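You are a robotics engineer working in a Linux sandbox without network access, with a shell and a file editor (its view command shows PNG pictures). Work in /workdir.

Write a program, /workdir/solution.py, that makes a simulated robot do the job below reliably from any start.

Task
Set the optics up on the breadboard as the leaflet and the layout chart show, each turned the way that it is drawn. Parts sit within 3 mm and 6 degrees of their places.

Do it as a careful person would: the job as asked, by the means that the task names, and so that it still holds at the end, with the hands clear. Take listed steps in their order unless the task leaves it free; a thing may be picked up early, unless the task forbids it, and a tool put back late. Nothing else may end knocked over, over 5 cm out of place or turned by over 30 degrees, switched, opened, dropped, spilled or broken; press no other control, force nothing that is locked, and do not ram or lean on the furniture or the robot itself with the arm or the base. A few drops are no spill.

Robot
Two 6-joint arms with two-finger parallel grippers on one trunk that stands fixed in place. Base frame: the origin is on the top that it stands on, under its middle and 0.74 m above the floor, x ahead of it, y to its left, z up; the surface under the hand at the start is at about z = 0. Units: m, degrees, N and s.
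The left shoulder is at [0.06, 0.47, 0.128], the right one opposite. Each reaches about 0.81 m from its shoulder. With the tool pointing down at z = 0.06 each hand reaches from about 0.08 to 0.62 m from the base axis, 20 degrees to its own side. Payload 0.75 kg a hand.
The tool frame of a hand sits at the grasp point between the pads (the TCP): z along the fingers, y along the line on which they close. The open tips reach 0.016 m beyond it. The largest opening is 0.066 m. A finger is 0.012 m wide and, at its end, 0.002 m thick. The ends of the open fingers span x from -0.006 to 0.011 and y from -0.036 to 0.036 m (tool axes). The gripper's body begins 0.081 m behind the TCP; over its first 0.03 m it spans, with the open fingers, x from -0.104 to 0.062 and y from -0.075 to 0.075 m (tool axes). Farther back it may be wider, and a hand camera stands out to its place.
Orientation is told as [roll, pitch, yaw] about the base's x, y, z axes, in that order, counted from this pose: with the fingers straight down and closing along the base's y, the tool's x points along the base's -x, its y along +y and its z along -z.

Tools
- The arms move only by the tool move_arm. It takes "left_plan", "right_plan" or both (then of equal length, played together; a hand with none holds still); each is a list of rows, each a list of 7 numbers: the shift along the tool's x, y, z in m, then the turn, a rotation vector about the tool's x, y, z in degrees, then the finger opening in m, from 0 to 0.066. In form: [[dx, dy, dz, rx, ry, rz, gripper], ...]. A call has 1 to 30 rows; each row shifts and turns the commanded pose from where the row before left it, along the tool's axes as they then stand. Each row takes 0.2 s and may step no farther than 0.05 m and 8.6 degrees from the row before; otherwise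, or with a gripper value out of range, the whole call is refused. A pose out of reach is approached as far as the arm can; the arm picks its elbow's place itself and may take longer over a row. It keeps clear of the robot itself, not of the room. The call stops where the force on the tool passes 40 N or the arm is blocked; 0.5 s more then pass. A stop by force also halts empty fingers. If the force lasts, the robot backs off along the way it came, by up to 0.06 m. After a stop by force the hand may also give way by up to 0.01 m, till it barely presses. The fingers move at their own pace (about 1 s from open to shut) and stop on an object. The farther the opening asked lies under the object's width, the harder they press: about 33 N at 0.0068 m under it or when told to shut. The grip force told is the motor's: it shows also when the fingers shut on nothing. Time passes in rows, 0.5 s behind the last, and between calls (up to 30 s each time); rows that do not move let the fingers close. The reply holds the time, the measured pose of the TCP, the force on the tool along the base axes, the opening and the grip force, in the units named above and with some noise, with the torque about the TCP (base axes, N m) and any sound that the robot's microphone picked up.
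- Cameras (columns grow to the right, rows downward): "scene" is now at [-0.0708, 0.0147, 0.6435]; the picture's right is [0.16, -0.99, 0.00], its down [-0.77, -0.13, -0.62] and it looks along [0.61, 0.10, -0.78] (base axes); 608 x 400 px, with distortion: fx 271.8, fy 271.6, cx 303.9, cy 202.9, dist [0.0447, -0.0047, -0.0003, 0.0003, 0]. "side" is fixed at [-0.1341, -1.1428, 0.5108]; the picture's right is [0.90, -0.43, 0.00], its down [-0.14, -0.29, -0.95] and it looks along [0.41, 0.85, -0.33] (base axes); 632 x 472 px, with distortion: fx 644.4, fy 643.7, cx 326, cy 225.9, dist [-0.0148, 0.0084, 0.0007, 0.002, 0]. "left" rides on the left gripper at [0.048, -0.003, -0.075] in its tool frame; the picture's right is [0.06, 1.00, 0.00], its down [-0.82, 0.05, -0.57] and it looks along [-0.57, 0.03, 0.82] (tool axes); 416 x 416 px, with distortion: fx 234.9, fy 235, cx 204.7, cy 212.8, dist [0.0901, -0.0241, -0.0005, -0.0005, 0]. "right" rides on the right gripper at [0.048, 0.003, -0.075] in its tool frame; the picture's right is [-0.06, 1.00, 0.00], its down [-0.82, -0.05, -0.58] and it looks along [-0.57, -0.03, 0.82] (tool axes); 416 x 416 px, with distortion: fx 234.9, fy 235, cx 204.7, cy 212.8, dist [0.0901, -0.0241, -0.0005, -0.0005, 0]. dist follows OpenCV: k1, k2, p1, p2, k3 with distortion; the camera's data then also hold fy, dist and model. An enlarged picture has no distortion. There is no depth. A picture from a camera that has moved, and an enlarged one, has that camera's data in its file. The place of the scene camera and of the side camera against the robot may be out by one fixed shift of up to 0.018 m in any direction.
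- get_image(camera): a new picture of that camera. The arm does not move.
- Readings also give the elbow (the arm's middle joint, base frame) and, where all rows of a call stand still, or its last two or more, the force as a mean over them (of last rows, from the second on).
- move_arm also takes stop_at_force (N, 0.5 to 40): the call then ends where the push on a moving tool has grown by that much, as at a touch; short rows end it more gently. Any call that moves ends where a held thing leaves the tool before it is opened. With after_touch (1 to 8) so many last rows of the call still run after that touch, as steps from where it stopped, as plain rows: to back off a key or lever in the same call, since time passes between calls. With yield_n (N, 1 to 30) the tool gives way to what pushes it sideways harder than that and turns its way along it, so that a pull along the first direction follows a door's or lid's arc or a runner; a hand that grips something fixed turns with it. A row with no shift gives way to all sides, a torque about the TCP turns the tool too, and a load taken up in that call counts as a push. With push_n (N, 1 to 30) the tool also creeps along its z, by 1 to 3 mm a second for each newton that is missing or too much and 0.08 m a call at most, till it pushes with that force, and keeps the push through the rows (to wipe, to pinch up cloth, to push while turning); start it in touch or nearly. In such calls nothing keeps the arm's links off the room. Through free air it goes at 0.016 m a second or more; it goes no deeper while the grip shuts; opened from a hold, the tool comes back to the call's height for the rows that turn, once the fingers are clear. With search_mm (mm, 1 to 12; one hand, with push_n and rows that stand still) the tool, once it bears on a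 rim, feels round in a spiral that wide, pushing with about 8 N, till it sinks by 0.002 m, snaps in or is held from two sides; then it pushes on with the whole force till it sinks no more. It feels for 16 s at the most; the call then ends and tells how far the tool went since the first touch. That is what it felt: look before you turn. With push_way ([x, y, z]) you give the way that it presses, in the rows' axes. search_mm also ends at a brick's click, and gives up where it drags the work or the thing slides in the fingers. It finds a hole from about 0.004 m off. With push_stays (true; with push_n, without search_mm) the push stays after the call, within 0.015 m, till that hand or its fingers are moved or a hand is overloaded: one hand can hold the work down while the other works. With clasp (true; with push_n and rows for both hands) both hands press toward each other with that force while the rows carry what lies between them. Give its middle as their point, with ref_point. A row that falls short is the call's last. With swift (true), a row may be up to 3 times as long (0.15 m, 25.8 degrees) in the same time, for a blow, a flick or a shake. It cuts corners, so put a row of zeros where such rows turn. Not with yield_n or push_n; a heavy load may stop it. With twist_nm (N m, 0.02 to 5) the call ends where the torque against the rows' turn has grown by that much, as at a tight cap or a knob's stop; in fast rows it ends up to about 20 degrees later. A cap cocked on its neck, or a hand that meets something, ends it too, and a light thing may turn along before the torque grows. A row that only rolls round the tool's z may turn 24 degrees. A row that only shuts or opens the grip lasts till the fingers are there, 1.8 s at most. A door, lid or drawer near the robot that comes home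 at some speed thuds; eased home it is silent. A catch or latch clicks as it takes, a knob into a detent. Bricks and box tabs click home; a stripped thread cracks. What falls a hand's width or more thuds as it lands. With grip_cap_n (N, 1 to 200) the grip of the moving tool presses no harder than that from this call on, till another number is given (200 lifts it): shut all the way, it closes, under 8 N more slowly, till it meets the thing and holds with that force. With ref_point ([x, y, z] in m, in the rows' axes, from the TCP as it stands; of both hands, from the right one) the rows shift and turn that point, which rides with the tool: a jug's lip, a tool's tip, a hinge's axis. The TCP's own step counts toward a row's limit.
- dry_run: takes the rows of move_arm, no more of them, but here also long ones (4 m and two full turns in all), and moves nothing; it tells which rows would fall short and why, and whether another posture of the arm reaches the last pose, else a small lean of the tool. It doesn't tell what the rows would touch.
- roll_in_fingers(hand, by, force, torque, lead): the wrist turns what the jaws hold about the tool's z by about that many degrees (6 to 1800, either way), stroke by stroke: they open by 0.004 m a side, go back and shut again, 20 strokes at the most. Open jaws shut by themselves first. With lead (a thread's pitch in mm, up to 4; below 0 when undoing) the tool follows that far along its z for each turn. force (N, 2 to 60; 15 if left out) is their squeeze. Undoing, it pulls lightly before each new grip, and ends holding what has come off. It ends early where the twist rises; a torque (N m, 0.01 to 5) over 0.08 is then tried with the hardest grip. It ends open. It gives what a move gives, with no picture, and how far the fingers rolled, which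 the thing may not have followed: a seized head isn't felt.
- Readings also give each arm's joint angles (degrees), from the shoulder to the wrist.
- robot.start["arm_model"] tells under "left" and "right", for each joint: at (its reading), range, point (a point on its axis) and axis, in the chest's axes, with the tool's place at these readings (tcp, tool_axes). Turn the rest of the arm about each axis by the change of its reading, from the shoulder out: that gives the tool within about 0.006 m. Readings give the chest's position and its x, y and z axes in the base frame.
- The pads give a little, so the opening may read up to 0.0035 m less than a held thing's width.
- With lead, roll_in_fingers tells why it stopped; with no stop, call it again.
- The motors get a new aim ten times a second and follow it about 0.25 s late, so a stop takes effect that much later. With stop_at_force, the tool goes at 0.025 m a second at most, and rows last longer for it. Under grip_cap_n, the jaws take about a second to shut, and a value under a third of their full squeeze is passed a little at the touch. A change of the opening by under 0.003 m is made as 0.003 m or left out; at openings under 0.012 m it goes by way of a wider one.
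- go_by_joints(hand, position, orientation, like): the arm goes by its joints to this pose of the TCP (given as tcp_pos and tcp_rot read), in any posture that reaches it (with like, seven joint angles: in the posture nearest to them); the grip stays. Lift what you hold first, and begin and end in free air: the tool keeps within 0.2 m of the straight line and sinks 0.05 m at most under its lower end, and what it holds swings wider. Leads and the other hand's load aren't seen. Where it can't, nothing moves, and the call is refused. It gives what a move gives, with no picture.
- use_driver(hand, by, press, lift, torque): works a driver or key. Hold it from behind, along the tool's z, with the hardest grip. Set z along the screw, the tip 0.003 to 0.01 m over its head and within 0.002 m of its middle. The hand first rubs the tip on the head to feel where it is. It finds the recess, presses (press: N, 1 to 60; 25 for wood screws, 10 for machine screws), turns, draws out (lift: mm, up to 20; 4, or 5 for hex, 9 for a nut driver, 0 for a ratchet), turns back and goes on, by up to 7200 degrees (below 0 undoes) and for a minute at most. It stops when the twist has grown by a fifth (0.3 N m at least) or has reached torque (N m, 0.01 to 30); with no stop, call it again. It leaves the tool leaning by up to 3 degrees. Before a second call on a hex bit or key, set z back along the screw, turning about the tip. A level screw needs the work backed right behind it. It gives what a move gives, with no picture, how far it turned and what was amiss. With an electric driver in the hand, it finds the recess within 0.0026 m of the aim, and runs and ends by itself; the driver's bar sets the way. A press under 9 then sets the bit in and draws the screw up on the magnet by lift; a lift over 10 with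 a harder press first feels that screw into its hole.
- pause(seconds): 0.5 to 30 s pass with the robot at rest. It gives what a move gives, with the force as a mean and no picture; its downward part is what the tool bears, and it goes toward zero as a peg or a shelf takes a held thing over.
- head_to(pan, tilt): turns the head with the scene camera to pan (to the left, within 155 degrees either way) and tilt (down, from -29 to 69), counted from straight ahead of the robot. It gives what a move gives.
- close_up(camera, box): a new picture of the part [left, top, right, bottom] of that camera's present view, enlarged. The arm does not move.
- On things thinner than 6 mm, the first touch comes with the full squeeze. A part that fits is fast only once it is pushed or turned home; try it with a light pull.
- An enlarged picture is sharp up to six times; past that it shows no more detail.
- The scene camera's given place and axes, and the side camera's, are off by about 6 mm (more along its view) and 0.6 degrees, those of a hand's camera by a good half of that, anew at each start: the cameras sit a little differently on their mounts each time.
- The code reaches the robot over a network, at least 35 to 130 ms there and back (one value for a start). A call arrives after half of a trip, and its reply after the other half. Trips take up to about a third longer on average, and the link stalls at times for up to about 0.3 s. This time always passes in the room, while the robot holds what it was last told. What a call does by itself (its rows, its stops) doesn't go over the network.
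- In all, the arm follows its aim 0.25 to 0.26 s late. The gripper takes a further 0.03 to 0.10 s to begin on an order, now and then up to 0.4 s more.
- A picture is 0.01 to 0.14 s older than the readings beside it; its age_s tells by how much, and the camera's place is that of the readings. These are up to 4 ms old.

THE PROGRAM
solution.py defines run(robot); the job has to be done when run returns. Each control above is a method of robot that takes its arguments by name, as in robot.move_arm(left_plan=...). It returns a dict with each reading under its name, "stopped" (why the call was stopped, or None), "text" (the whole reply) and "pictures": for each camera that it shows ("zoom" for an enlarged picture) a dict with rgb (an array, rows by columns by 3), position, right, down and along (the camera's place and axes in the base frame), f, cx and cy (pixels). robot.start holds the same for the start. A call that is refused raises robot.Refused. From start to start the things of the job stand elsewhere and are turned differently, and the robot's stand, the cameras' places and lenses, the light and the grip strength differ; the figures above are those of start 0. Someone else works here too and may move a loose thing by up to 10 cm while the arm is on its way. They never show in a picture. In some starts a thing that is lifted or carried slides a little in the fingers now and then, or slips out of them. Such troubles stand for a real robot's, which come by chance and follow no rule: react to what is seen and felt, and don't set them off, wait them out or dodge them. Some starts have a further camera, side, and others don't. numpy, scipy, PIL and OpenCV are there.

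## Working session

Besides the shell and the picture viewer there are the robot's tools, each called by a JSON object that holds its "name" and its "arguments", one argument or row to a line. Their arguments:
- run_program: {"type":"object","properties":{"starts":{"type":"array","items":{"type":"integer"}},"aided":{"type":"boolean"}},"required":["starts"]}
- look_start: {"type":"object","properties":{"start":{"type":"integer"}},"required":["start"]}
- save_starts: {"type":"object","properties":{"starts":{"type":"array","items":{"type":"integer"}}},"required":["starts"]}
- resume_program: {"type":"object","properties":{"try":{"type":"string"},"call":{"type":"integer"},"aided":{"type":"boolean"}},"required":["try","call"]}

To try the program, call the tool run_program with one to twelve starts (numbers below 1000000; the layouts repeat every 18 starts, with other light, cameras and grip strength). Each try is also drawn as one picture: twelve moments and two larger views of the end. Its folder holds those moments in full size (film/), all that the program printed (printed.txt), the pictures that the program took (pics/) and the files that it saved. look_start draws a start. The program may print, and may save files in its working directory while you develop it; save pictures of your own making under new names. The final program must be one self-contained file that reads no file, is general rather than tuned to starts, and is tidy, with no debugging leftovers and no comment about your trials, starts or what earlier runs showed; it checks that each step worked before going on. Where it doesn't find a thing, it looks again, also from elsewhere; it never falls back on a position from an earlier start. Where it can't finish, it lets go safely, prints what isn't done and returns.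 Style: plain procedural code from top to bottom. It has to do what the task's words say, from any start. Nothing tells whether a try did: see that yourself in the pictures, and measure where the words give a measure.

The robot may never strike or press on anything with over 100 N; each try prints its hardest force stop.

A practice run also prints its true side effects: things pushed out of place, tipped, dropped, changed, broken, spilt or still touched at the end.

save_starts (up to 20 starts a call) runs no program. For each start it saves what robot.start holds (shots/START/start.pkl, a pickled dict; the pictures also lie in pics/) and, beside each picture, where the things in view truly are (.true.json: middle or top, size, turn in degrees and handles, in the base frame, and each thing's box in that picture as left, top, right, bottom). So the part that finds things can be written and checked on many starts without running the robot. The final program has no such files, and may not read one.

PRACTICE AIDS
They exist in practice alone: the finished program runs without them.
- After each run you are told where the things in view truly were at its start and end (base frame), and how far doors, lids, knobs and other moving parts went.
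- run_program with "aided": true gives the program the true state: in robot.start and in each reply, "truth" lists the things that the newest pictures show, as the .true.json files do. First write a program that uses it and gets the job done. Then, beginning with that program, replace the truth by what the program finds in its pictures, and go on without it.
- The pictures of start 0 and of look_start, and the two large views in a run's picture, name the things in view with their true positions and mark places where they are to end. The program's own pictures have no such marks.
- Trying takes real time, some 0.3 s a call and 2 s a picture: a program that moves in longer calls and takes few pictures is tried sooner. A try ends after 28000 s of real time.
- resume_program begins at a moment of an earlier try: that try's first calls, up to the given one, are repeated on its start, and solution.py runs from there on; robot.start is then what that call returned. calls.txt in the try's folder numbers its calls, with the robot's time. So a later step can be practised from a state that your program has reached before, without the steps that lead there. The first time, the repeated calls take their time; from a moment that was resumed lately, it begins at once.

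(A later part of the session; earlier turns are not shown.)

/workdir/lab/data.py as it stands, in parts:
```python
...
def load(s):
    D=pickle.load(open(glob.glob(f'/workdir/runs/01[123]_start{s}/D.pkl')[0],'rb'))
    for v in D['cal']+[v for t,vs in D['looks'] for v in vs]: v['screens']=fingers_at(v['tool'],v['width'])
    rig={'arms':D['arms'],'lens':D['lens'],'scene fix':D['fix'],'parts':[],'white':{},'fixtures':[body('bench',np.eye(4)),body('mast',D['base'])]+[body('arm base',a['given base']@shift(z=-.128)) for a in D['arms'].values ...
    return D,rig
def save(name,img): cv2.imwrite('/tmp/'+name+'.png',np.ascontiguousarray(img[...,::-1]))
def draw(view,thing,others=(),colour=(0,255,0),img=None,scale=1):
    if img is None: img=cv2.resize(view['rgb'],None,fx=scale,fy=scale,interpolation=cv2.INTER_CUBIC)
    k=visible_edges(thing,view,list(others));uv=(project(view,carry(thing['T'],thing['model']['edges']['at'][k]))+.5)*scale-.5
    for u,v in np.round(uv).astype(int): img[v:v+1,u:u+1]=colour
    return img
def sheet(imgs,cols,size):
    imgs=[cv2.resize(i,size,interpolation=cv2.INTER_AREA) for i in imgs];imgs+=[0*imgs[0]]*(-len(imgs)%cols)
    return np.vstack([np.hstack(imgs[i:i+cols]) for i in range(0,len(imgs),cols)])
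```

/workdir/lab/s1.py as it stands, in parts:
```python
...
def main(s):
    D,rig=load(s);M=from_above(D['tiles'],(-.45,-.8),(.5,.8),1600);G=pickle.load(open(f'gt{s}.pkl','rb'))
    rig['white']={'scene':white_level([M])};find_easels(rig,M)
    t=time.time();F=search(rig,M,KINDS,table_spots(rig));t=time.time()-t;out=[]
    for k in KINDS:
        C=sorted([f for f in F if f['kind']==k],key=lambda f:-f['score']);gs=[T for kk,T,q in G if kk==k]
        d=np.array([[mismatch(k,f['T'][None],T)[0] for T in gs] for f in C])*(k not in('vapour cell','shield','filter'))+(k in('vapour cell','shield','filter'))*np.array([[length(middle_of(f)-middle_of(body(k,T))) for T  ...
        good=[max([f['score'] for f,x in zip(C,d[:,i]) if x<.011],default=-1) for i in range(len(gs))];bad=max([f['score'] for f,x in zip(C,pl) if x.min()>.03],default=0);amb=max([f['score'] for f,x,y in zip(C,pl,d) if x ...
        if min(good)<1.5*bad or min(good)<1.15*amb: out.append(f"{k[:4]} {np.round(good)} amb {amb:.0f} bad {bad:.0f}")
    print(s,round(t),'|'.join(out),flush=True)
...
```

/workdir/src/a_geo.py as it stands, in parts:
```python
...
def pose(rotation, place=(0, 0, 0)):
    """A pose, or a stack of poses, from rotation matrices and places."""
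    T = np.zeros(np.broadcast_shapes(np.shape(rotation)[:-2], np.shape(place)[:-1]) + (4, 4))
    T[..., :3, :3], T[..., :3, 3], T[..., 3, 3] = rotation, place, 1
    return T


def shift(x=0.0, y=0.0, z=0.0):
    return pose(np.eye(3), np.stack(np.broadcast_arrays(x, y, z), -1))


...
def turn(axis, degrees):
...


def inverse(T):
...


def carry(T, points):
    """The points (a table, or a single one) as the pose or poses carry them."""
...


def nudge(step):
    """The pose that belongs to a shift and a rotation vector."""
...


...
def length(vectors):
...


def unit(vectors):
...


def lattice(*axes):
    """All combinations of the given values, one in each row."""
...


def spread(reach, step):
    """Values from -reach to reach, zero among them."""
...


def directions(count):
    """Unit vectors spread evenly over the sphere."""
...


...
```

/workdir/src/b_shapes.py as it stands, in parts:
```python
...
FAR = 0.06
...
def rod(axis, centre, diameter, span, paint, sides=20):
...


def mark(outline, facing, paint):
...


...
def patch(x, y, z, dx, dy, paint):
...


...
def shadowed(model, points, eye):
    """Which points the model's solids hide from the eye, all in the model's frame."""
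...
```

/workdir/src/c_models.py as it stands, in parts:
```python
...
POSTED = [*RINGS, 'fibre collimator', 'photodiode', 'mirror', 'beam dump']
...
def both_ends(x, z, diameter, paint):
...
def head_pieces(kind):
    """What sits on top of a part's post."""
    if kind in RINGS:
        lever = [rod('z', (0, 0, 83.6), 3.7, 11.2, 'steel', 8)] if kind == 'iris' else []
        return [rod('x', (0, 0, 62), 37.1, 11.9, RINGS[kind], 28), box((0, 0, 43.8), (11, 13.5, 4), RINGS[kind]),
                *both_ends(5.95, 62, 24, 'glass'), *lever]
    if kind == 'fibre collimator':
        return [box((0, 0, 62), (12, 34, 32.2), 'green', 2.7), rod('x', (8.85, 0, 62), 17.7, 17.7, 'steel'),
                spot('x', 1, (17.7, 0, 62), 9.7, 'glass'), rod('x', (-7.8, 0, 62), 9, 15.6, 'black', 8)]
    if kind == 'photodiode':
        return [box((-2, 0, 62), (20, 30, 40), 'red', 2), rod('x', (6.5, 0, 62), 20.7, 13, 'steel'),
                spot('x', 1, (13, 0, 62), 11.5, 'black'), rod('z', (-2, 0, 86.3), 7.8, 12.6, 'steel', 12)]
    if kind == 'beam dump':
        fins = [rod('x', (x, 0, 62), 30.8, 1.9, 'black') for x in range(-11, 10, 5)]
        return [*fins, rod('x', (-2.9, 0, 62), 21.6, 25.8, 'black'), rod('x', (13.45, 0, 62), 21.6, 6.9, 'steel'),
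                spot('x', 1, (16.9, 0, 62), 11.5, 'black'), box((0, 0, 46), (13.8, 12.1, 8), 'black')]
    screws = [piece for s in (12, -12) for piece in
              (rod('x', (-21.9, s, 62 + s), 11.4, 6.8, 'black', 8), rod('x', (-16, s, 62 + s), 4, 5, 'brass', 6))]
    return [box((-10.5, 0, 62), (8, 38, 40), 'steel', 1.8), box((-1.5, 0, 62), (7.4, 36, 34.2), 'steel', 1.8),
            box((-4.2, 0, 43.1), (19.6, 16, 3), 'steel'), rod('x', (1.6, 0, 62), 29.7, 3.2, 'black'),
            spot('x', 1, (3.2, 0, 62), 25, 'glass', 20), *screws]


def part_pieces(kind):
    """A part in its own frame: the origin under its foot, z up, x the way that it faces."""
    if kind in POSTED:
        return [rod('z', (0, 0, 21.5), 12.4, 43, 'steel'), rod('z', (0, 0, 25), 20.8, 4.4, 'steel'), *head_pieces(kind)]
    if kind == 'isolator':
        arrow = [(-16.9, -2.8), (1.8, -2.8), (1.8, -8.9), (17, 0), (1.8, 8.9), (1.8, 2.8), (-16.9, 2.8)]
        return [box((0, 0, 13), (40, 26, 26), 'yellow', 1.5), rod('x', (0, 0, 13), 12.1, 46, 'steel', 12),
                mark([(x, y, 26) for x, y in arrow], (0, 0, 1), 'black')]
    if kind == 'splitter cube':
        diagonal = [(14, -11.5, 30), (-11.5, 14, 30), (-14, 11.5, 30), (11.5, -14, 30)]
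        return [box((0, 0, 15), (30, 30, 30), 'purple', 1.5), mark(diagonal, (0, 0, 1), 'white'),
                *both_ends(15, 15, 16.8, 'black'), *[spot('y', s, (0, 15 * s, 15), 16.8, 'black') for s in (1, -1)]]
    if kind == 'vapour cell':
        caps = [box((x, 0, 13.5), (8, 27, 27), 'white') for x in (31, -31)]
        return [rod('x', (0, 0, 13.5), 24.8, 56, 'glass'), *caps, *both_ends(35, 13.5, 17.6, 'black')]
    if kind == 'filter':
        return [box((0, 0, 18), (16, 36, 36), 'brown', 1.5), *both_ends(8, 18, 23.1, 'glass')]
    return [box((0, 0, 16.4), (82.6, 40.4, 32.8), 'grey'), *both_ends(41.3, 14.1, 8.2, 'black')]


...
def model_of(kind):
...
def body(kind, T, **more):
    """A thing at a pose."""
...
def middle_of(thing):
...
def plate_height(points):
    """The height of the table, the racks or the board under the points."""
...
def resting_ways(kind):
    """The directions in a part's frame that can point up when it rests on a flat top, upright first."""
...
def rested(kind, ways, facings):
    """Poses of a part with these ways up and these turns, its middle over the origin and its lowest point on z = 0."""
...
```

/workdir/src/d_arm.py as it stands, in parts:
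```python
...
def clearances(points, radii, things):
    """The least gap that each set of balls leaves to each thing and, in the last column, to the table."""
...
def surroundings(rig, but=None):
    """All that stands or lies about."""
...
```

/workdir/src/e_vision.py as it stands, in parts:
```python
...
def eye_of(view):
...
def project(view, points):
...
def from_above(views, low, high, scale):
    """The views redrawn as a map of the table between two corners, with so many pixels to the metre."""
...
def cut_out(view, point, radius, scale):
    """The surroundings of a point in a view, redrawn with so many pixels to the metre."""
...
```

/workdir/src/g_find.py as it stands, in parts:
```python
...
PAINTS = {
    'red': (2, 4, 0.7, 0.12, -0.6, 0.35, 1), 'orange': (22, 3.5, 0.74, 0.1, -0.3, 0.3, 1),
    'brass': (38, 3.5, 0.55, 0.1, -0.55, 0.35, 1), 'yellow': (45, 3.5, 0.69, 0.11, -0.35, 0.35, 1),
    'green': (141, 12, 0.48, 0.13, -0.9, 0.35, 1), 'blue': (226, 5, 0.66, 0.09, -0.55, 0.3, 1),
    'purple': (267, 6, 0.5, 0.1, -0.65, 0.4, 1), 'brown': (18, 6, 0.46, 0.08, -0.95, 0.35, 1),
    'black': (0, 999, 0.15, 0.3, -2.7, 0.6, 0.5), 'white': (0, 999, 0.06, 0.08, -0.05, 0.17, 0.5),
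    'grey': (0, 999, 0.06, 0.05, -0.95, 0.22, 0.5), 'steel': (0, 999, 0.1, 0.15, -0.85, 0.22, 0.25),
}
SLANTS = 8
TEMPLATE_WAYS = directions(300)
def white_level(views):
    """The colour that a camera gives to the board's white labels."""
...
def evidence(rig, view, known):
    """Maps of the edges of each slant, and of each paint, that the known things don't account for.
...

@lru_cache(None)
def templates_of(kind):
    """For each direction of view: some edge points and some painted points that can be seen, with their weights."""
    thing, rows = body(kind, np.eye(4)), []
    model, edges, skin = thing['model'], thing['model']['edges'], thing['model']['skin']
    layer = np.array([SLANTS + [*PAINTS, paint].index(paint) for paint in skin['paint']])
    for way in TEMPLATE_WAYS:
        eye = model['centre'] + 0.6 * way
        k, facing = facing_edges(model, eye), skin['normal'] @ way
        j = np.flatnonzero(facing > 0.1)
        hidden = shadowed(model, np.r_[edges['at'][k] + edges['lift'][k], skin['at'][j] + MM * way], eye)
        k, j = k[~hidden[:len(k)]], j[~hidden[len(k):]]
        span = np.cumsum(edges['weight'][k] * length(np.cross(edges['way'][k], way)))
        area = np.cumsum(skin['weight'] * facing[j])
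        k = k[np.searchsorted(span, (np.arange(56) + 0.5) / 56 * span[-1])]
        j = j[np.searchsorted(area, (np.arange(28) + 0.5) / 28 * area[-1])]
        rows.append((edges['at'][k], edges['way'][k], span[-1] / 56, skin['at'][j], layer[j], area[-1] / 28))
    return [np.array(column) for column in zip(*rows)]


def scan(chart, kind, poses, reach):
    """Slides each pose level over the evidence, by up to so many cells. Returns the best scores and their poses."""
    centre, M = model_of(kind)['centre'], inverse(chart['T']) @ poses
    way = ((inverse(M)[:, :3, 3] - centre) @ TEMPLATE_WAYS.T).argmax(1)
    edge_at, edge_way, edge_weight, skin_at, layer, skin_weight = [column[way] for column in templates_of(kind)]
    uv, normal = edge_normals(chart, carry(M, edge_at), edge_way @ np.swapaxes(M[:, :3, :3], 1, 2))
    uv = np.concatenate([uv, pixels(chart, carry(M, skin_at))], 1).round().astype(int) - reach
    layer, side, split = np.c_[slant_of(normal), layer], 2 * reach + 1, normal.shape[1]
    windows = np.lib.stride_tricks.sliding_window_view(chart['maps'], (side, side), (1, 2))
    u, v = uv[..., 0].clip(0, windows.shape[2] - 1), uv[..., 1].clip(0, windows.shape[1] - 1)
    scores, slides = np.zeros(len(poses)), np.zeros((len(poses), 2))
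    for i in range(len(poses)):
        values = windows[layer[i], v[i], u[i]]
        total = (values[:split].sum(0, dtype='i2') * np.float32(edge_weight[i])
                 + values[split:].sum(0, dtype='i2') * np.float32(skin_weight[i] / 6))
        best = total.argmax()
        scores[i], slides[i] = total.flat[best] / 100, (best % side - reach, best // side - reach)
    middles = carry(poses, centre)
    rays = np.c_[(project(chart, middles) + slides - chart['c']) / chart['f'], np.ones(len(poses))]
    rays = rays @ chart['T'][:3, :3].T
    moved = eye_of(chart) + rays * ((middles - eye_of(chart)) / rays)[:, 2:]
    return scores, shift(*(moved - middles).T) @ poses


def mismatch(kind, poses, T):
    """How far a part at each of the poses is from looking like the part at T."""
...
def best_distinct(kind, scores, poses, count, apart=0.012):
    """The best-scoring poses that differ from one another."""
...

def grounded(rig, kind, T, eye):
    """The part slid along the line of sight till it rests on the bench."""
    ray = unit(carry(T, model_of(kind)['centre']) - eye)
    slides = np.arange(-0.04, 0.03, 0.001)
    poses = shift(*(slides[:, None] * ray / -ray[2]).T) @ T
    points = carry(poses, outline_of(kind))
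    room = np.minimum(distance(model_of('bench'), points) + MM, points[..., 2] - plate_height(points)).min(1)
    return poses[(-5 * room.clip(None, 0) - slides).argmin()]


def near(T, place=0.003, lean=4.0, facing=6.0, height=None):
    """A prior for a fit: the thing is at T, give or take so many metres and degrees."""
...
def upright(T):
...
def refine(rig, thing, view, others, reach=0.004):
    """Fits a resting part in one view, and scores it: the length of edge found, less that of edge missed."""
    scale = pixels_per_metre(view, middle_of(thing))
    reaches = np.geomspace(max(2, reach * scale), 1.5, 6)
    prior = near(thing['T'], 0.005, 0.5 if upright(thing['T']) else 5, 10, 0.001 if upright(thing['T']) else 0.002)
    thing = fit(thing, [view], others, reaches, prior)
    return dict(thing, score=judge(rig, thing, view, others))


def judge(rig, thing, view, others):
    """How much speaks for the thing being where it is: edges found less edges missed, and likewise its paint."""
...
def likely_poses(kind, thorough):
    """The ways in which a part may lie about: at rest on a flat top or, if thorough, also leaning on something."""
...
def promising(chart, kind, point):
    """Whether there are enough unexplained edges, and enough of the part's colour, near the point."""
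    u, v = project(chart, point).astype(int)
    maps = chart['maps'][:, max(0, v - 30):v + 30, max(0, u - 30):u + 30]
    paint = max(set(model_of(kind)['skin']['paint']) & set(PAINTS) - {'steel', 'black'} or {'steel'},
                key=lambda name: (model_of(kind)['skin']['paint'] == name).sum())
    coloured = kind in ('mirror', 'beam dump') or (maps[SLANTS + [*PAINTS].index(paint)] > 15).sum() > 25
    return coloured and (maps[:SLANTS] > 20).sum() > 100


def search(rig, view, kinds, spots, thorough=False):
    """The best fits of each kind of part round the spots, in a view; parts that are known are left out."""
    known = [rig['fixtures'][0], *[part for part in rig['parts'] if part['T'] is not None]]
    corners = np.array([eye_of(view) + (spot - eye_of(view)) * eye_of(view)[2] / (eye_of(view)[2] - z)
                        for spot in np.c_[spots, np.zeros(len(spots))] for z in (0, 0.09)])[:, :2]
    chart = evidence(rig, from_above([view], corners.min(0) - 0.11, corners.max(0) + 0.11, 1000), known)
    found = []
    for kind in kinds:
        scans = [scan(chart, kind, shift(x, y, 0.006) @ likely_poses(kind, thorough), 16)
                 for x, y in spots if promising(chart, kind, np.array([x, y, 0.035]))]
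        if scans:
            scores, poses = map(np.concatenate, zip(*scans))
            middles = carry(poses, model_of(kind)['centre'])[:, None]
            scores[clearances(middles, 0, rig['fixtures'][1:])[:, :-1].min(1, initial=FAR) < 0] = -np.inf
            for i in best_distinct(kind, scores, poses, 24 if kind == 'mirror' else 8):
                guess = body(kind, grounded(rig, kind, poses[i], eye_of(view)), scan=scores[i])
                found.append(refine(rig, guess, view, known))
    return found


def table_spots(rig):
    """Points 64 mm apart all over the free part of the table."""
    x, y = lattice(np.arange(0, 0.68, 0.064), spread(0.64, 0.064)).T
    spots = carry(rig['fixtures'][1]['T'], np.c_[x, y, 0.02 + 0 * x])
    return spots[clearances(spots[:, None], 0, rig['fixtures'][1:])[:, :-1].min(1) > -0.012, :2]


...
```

```bash
cd /workdir/lab; export OMP_NUM_THREADS=1 OPENBLAS_NUM_THREADS=1; cat > s3.py <<'EOF'
from data import *
from g_find import *
ims=[]
for s,k,i in [(0,'mirror',1),(5,'mirror',1),(1,'mirror',2),(6,'mirror',2),(2,'mirror',0),(2,'mirror',1),(7,'mirror',1),(8,'mirror',0),(4,'mirror',0),(9,'mirror',1),(2,'shield',0),(1,'lens',0)]:
    D,rig=load(s);M=from_above(D['tiles'],(-.45,-.8),(.5,.8),1600);G=pickle.load(open(f'gt{s}.pkl','rb'));rig['white']={'scene':white_level([M])}
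    T=[T for kk,T,q in G if kk==k][i];th=refine(rig,body(k,T),M,rig['fixtures'][:1]);X=middle_of(th)
    ch=evidence(rig,from_above([M],X[:2]-.2,X[:2]+.2,1000),rig['fixtures'][:1]);sc,_=scan(ch,k,th['T'][None],2)
    P=shift(*X[:2],.006)@likely_poses(k,False);s2,Q=scan(ch,k,P,16);m=mismatch(k,np.array([grounded(rig,k,q,eye_of(M)) for q in Q[np.argsort(-s2)[:10]]]),T)
    print(s,k,th['T'][2,:3],'score',round(th['score']),'scan',sc.round(),s2.max().round(),(m*1e3).round(),promising(ch,k,X))
    ims.append(draw(cut_out(M,X,.06,2000),th,rig['fixtures'][:1]))
save('a',sheet(ims,6,(240,240)))
EOF
python3 s3.py
```

```text
0 mirror [-0.88  0.47 -0.01] score 226 scan [55.] 43.0 [22. 23. 27. 24. 57. 58. 84. 63. 37. 70.] True
5 mirror [-0.91 -0.01 -0.42] score 134 scan [109.] 44.0 [14. 11. 47. 76. 53. 20. 45. 74. 77. 46.] True
1 mirror [-1.    0.   -0.01] score 245 scan [191.] 154.0 [11. 10. 21. 44. 42. 50. 16. 35. 20. 78.] True
6 mirror [-0.12  0.99 -0.01] score -109 scan [-79.] -32.0 [60. 30. 33. 41. 80. 38. 68. 53. 40. 50.] True
2 mirror [ 0.91 -0.4   0.06] score 273 scan [109.] 71.0 [ 8. 13. 13. 11. 56. 57. 22. 53. 43. 20.] True
2 mirror [-0.92  0.38 -0.04] score 216 scan [70.] 26.0 [83. 68. 12. 79. 66. 63. 31. 23. 27. 66.] True
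7 mirror [-0.99 -0.   -0.15] score 53 scan [25.] 49.0 [61. 42. 54. 35. 64. 63. 57. 36. 37. 53.] True
8 mirror [-0.93  0.36 -0.01] score 27 scan [14.] 4.0 [48. 69. 27. 67. 68. 24. 64. 44. 38. 70.] True
4 mirror [-0.6 -0.  -0.8] score 276 scan [138.] 40.0 [33. 45. 26. 40. 48. 31. 40. 73. 67. 53.] True
9 mirror [-0.9   0.   -0.44] score 233 scan [109.] 61.0 [12. 13. 11. 16. 16. 14. 21. 83. 21. 19.] True
2 shield [-0.01 -0.02  1.  ] score 250 scan [44.] 75.0 [ 5. 43. 59.  6. 36. 12. 58. 43. 35. 36.] True
1 lens [0.01 0.03 1.  ] score 120 scan [70.] 83.0 [20. 19. 26. 20. 23. 29. 24. 32. 63. 60.] True
```

View /tmp/a.png

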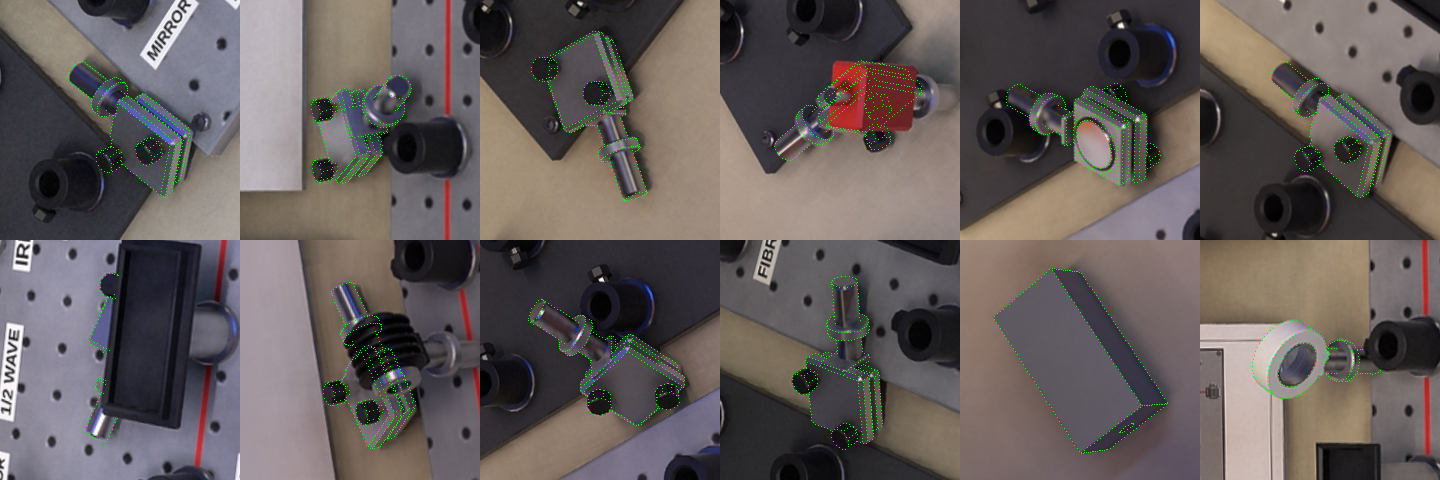

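```bash
cd /workdir && python3 - <<'EOF'
s=open('src/c_models.py').read()
s=s.replace("rod('x', (13.45, 0, 62), 21.6, 6.9, 'steel')","rod('x', (13.45, 0, 62), 21.6, 6.9, 'bright')")
open('src/c_models.py','w').write(s)
s=open('src/g_find.py').read()
s=s.replace("""'steel': (0, 999, 0.1, 0.15, -0.85, 0.22, 0.25),
""","""'steel': (0, 999, 0.1, 0.15, -0.85, 0.22, 0.25),
    'bright': (0, 999, 0.1, 0.3, -0.55, 0.35, 1.25),
""")
a=s.index("@lru_cache(None)\ndef likely_poses");b=s.index("def table_spots")
s=s[:a]+'''@lru_cache(None)
def likely_poses(kind, thorough):
    """The ways in which a part may lie about: at rest on a flat top or, if thorough, also leaning on something."""
    ways, others = resting_ways(kind), directions(90)
    if kind in POSTED:
        ways, others = ways[ways[:, 2] > -0.5], others[np.abs(others[:, 2] + 0.1) < 0.8]
    poses = rested(kind, np.r_[ways, others] if thorough else ways, np.arange(0, 360, 12))
    return poses[best_distinct(kind, -np.arange(len(poses), dtype=float), poses, len(poses), 0.003)]


def promising(chart, kind, point):
    """Whether there are enough unexplained edges, and enough of the part's colour, near the point."""
    u, v = project(chart, point).astype(int)
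    maps = chart['maps'][:, max(0, v - 30):v + 30, max(0, u - 30):u + 30]
    paints = list(model_of(kind)['skin']['paint'])
    vivid = [paint for paint in PAINTS if PAINTS[paint][1] < 90 and paints.count(paint) > 60]
    coloured = all((maps[SLANTS + [*PAINTS].index(paint)] > 15).sum() > 25 for paint in vivid)
    return coloured and (maps[:SLANTS] > 20).sum() > 60


def rocked(kind, T, degrees):
    """The pose turned a little every way about the part's middle; an upright part only turns about the vertical."""
    steps = spread(degrees, degrees)
    turns = lattice((0,), (0,), spread(degrees, degrees / 2)) if upright(T) else lattice(steps, steps, steps)
    middle = shift(*carry(T, model_of(kind)['centre']))
    return middle @ pose(Rotation.from_rotvec(turns, degrees=True).as_matrix()) @ inverse(middle) @ T


def known_things(rig, but=None):
    return [rig['fixtures'][0], *[part for part in rig['parts'] if part['T'] is not None and part is not but]]


def fits_in(kind, poses, things):
    """Whether a part at each of the poses stays out of the things."""
    return clearances(carry(poses, model_of(kind)['middles']), 0, things)[:, :-1].min(1, initial=FAR) > -0.001


def search(rig, view, kinds, spots, reach, thorough=False):
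    """The best fits of each kind of part within reach of the spots, in a view; parts that are known are left out."""
    known, eye = known_things(rig), eye_of(view)
    shadows = np.r_[spots, eye[:2] + (spots - eye[:2]) * eye[2] / (eye[2] - 0.09)]
    chart = evidence(rig, from_above([view], shadows.min(0) - 0.11, shadows.max(0) + 0.11, 1000), known)
    found = []
    for kind in kinds:
        leads = []
        for x, y in spots:
            if promising(chart, kind, np.array([x, y, 0.035])):
                poses = shift(x, y, plate_height(np.array([x, y]))) @ likely_poses(kind, thorough or kind == 'mirror')
                scores, poses = scan(chart, kind, poses, round(reach / 0.002))
                scores[~fits_in(kind, poses, surroundings(rig)[1:])] = -np.inf
                leads += [(scores[i], poses[i]) for i in best_distinct(kind, scores, poses, max(4, 30 // len(spots)))]
        sharper = []
        for _, T in sorted(leads, key=lambda lead: -lead[0])[:120 if kind == 'mirror' else 30]:
            scores, poses = scan(chart, kind, rocked(kind, grounded(kind, T, eye), 7), 3)
            sharper.append((scores.max(), poses[scores.argmax()]))
        if sharper:
            scores, poses = map(np.array, zip(*sharper))
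            for i in best_distinct(kind, scores, poses, 24 if kind == 'mirror' else 8, 0.008):
                found.append(refine(rig, body(kind, poses[i]), view, known))
    return sorted(found, key=lambda thing: -thing['score'])


'''+s[b:]
s=s.replace("def grounded(rig, kind, T, eye):","def grounded(kind, T, eye):")
open('src/g_find.py','w').write(s)
s=open('lab/s1.py').read().replace("table_spots(rig))","table_spots(rig),.032)");open('lab/s1.py','w').write(s)
EOF
cd lab; cat > s4.py <<'EOF'
from data import *
from g_find import *
def main(s):
    D,rig=load(s);G=pickle.load(open(f'gt{s}.pkl','rb'));rig['white']={h:white_level([v for v in D['cal'] if v['camera']==h]) for h in HANDS};out=[];t=time.time()
    for i,((_,vs),(k,T,q)) in enumerate(zip(D['looks'],G)):
        rig['parts']=[body(kk,TT) for j,(kk,TT,q) in enumerate(G) if j!=i and kk!='mirror']
        X=middle_of(body(k,T))[:2]+(.008,-.008)
        for v in vs:
            F=search(rig,v,[k],X[None],.024)
            if not F: out.append(k[:4]+' none');continue
            m=np.array([mismatch(k,f['T'][None],T)[0] for f in F]);o=[f['score'] for f in F if mismatch(k,f['T'][None],F[0]['T'])[0]>.011]+[0]
            if m[0]>.008 or F[0]['share']<.47 or o[0]>.8*F[0]['score']: out.append(f"{k[:4]} d{m[0]*1e3:.0f} {F[0]['score']:.0f}/{o[0]:.0f} q{F[0]['share']:.2f}")
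    print(s,round(time.time()-t),'|'.join(out),flush=True)
for s in sys.argv[1:]: main(int(s))
EOF
export OMP_NUM_THREADS=1 OPENBLAS_NUM_THREADS=1; time (python3 s1.py 0 1 2 3 4 5 6 7 8 9 > /tmp/o1 & python3 s4.py 0 1 2 3 4 5 6 7 8 9; wait); cat /tmp/o1
```

```text
0 13 vapo d41 131/119 q0.70|filt d0 84/67 q0.47|beam d48 -24/-25 q0.15|beam d4 81/57 q0.28|mirr d3 88/-35 q0.35|mirr d9 204/41 q0.42|mirr d7 153/71 q0.40|mirr d3 140/69 q0.38|shie d41 212/189 q0.89
1 8 filt d0 133/131 q0.71|vapo d0 150/150 q0.66|beam d46 -36/-42 q0.19|mirr d3 164/9 q0.44|shie d1 243/213 q0.57
2 8 vapo d2 117/116 q0.62|filt d29 136/136 q0.66|mirr d3 214/70 q0.46|mirr d4 109/58 q0.30|beam d1 164/42 q0.36|beam d42 31/4 q0.34|lens d1 95/-1 q0.44|shie d3 161/137 q0.72|mirr d9 42/26 q0.26|half d5 90/2 q0.44|mirr d3 244/24 q0.47
3 8 filt d29 147/145 q0.71|vapo d40 94/81 q0.45
4 8 beam d4 139/-63 q0.47|beam d41 25/3 q0.22|vapo d41 123/121 q0.68|filt d41 145/142 q0.66|mirr d3 89/46 q0.34|shie d41 83/81 q0.93
5 8 filt d32 154/154 q0.90|vapo d31 111/104 q0.57|beam d61 5/-38 q0.23|beam d43 288/99 q0.66|mirr d2 176/11 q0.45|shie d41 22/-1 q0.77|mirr d10 107/27 q0.37|phot d1 126/112 q0.53
6 7 filt d30 143/142 q0.70|beam d8 -13/-26 q0.24|beam d58 -40/-44 q0.15|vapo d2 80/77 q0.48|mirr d0 235/79 q0.46|mirr d4 167/119 q0.38|mirr d5 223/198 q0.50|phot d1 122/99 q0.73|shie d2 205/203 q0.60
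7 7 mirr d8 83/25 q0.30|filt d29 134/121 q0.86|vapo d30 86/86 q0.47|mirr d5 57/-12 q0.31|mirr d9 23/5 q0.28|mirr d3 123/86 q0.33|mirr d5 177/86 q0.38|shie d42 182/173 q0.62
8 8 filt d40 141/141 q0.69|vapo d1 115/110 q0.66|mirr d5 195/-10 q0.44|beam d64 29/5 q0.27|mirr d3 154/98 q0.45|phot d1 168/155 q0.70
9 8 vapo d1 123/123 q0.61|beam d5 59/0 q0.26|filt d1 115/109 q0.55|mirr d1 178/-9 q0.47|mirr d3 156/29 q0.39|shie d2 248/229 q0.72
0 43 iris [72.] amb 0 bad 58|lens [148.] amb 0 bad 109|mirr [ 41.  -1. 205.] amb 127 bad 31
1 36 iris [135.] amb 119 bad 100|lens [-1] amb 104 bad 112|mirr [235. 144. 247.] amb 167 bad 135
2 35 beam [-1] amb 18 bad 17|half [98.] amb 0 bad 75|lens [82.] amb 0 bad 118|mirr [253. 160.  98.] amb 181 bad 38
3 35 isol [205.] amb 179 bad 0|lens [117.] amb 8 bad 101|mirr [204.  91.  54.] amb 94 bad 26
4 39 beam [99.] amb 95 bad 154|lens [102.] amb 4 bad 113
5 38 beam [21.] amb 299 bad 13|lens [98.] amb 0 bad 105|mirr [147. 147. 150.] amb 216 bad 32
6 36 mirr [94. 79. -1.] amb 82 bad 53
7 37 mirr [261.  48. 275.] amb 68 bad 8
8 38 lens [94.] amb 0 bad 118|mirr [ -1.  87. 152.] amb 101 bad 70
9 38 
real	6m38.211s
user	7m56.250s
sys	0m6.486s
```

```bash
cd /workdir/lab; export OMP_NUM_THREADS=1 OPENBLAS_NUM_THREADS=1; cat > s5.py <<'EOF'
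from data import *
from g_find import *
ims=[]
for s in (0,1,4,5,6,8):
    D,rig=load(s);G=pickle.load(open(f'gt{s}.pkl','rb'));rig['white']={h:white_level([v for v in D['cal'] if v['camera']==h]) for h in HANDS}
    for (_,vs),(k,T,q) in zip(D['looks'],G):
        if k=='beam dump':
            for v in vs:
                th=refine(rig,body(k,T),v,rig['fixtures'][:1]);print(s,round(th['score']),round(th['share'],2),end=' | ')
                c=cut_out(v,middle_of(th),.035,3400);c['rgb']=(255*(c['rgb']/255)**.6).astype('u1');ims.append(draw(c,th,rig['fixtures'][:1]))
save('a',sheet(ims,6,(238,238)))
EOF
python3 s5.py
```

```text
0 220 0.63 | 0 226 0.6 | 1 173 0.68 | 1 288 0.68 | 4 213 0.61 | 4 250 0.64 | 5 176 0.5 | 5 212 0.53 | 6 162 0.6 | 6 153 0.53 | 8 140 0.51 | 8 282 0.63 | 
```

View /tmp/a.png

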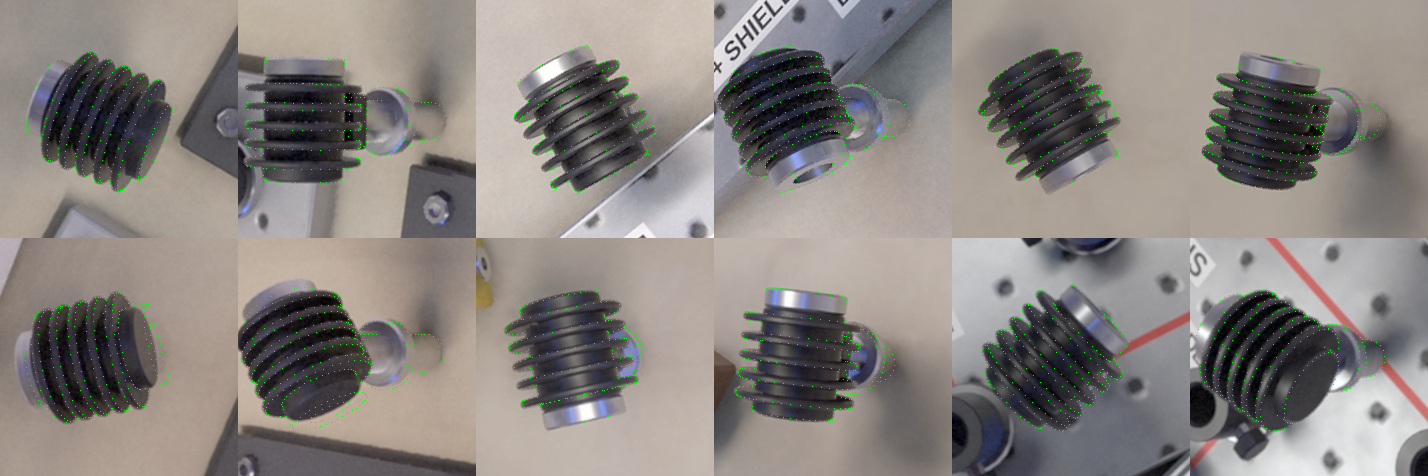

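```bash
cd /workdir && python3 - <<'EOF'
s=open('src/g_find.py').read()
s=s.replace('''        span = np.cumsum(edges['weight'][k] * length(np.cross(edges['way'][k], way)))
''','''        across, behind = np.cross(edges['way'][k], way), eye + 1.3 * (edges['at'][k] - eye)
        covered = [shadowed(model, behind + side * 0.002 * unit(across), eye) for side in (1, -1)]
        span = np.cumsum(edges['weight'][k] * length(across) * np.where(covered[0] & covered[1], 0.3, 1))
''')
s=s.replace('''"""For each direction of view: some edge points and some painted points that can be seen, with their weights."""
    thing, rows = body(kind, np.eye(4)), []
    model, edges, skin = thing['model'], thing['model']['edges'], thing['model']['skin']
''','''"""For each direction of view: some edge points, mostly of the outline, and some painted points, with weights."""
    model, rows = model_of(kind), []
    edges, skin = model['edges'], model['skin']
''')
s=s.replace('''    prior = near(thing['T'], 0.005, 0.5 if upright(thing['T']) else 5, 10, 0.001 if upright(thing['T']) else 0.002)
    thing = fit(thing, [view], others, reaches, prior)
    return dict(thing, score=judge(rig, thing, view, others))
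''','''    prior = near(thing['T'], 0.005, 0.5, 10, 0.002) if upright(thing['T']) else near(thing['T'], 0.006, 8, 10, 0.004)
    thing = fit(thing, [view], others, reaches, prior)
    return dict(thing, score=judge(rig, thing, view, others))


def polish(rig, thing, view, others, rounds=12):
    """Fits again from nearby poses, and from the part turned about, since parallel edges can mislead a fit."""
    random, centre = np.random.default_rng(0), shift(*thing['model']['centre'])
    sizes = (0.0015, 0.0015, 0, 0, 0, 0.07) if upright(thing['T']) else (0.0015, 0.0015, 0.0015, 0.06, 0.06, 0.1)
    steps = [turn('z', 180), *(centre @ nudge(random.normal(0, sizes, (rounds, 6))) @ inverse(centre))]
    for step in steps:
        other = refine(rig, dict(thing, T=thing['T'] @ step), view, others, 0.002)
        thing = max(thing, other, key=lambda candidate: candidate['score'])
    return thing
''')
s=s.replace('''    return score


@lru''','''    usual = thing['kind'] == 'mirror' or upright(thing['T'])
    return score if usual else 0.85 * score - 10


@lru''')
s=s.replace('''            for i in best_distinct(kind, scores, poses, 24 if kind == 'mirror' else 8, 0.008):
                found.append(refine(rig, body(kind, poses[i]), view, known))
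    return sorted(found, key=lambda thing: -thing['score'])
''','''            fits = by_score(refine(rig, body(kind, poses[i]), view, known)
                            for i in best_distinct(kind, scores, poses, 30 if kind == 'mirror' else 10, 0.008))
            found += [polish(rig, thing, view, known) for thing in fits[:8 if kind == 'mirror' else 2]]
    return by_score(found)
''')
s=s.replace('''def search(rig''','''def by_score(things):
    return sorted(things, key=lambda thing: -thing['score'])


def search(rig''')
s=s.replace('''    poses = rested(kind, np.r_[ways, others] if thorough''','''    elif kind in ('vapour cell', 'filter'):
        ways = ways[(ways[:, 2] > 0.9) | (ways[:, 0] > 0.9)]
    poses = rested(kind, np.r_[ways, others] if thorough''')
open('src/g_find.py','w').write(s)
s=open('src/c_models.py').read()
s=s.replace("""'grey'), *both_ends(41.3, 14.1, 8.2, 'black')]""","""'grey'), *both_ends(41.3, 14.1, 8.2, 'black'),
            mark(patch(0, 0, 0, 79, 37, 'black')['points'] / MM, (0, 0, -1), 'black')]""")
open('src/c_models.py','w').write(s)
EOF
cd lab; sed -i 's/m\[0\]>.008 or F\[0\]\[.share.\]<.47 or o\[0\]>.8/m[0]>.008 or F[0]["share"]<.45 or o[0]>.85/' s4.py
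export OMP_NUM_THREADS=1 OPENBLAS_NUM_THREADS=1; time (python3 s1.py 0 1 2 3 4 5 6 7 8 9 > /tmp/o1 & python3 s4.py 0 1 2 3 4 5 6 7 8 9; wait); cat /tmp/o1
```

```text
0 29 beam d56 9/0 q0.24
1 23 beam d47 22/-5 q0.25|beam d43 194/0 q0.56|lens d1 90/84 q0.57|mirr d3 180/17 q0.44
2 23 beam d43 159/0 q0.49|beam d34 5/0 q0.23
3 19 
4 22 
5 22 beam d43 230/48 q0.58|beam d43 290/190 q0.65|shie d37 4/-9 q0.52|phot d1 127/115 q0.53
6 21 beam d56 2/-2 q0.22|mirr d2 207/121 q0.42
7 21 mirr d2 60/19 q0.41
8 19 beam d51 11/-26 q0.24|phot d0 169/155 q0.71
9 23 mirr d1 179/24 q0.42
0 49 lens [148.] amb 0 bad 115
1 38 iris [-1] amb 138 bad 0|lens [-1] amb 138 bad 119|mirr [239. 164. 255.] amb 241 bad 152
2 39 beam [-1] amb 0 bad 17|isol [-1] amb 117 bad 0|lens [90.] amb 0 bad 120|mirr [263. 157.  95.] amb 168 bad 46|shie [-1] amb 0 bad 103
3 38 beam [-1] amb 48 bad 23|lens [119.] amb 0 bad 102
4 40 beam [155.] amb 221 bad 0|lens [108.] amb 0 bad 120|mirr [273. 171. 217.] amb 245 bad 51
5 40 beam [-1] amb 131 bad 0|lens [100.] amb 0 bad 94|mirr [180. 150. 261.] amb 144 bad 35|shie [-1] amb 0 bad 104
6 38 mirr [251.  -1.  -1.] amb 73 bad 184
7 36 mirr [279.  51. 235.] amb 112 bad 49|spli [-1] amb 138 bad 0
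8 37 lens [94.] amb 0 bad 120|mirr [ -1. 135. 152.] amb 88 bad 39
9 37 
real	6m55.607s
user	10m31.327s
sys	0m5.718s
```

```bash
cd /workdir; wc -l src/*.py; ls lab runs
```

```text
  104 src/a_geo.py
  145 src/b_shapes.py
  177 src/c_models.py
  277 src/d_arm.py
  216 src/e_vision.py
  190 src/f_calibrate.py
  318 src/g_find.py
 1427 total
lab:
data.py
gt.py
gt0.pkl
gt1.pkl
gt2.pkl
gt3.pkl
gt4.pkl
gt5.pkl
gt6.pkl
gt7.pkl
gt8.pkl
gt9.pkl
s1.py
s2.py
s3.py
s4.py
s5.py

runs:
002_start0
003_start7
004_start7
005_start14
005_start6
005_start7
006_start16
006_start7
007_start14
007_start8
008_start3
008_start9
009_start14
009_start8
010_start8
011_start1
012_start0
012_start2
012_start3
012_start4
012_start5
012_start6
012_start7
012_start8
012_start9
```

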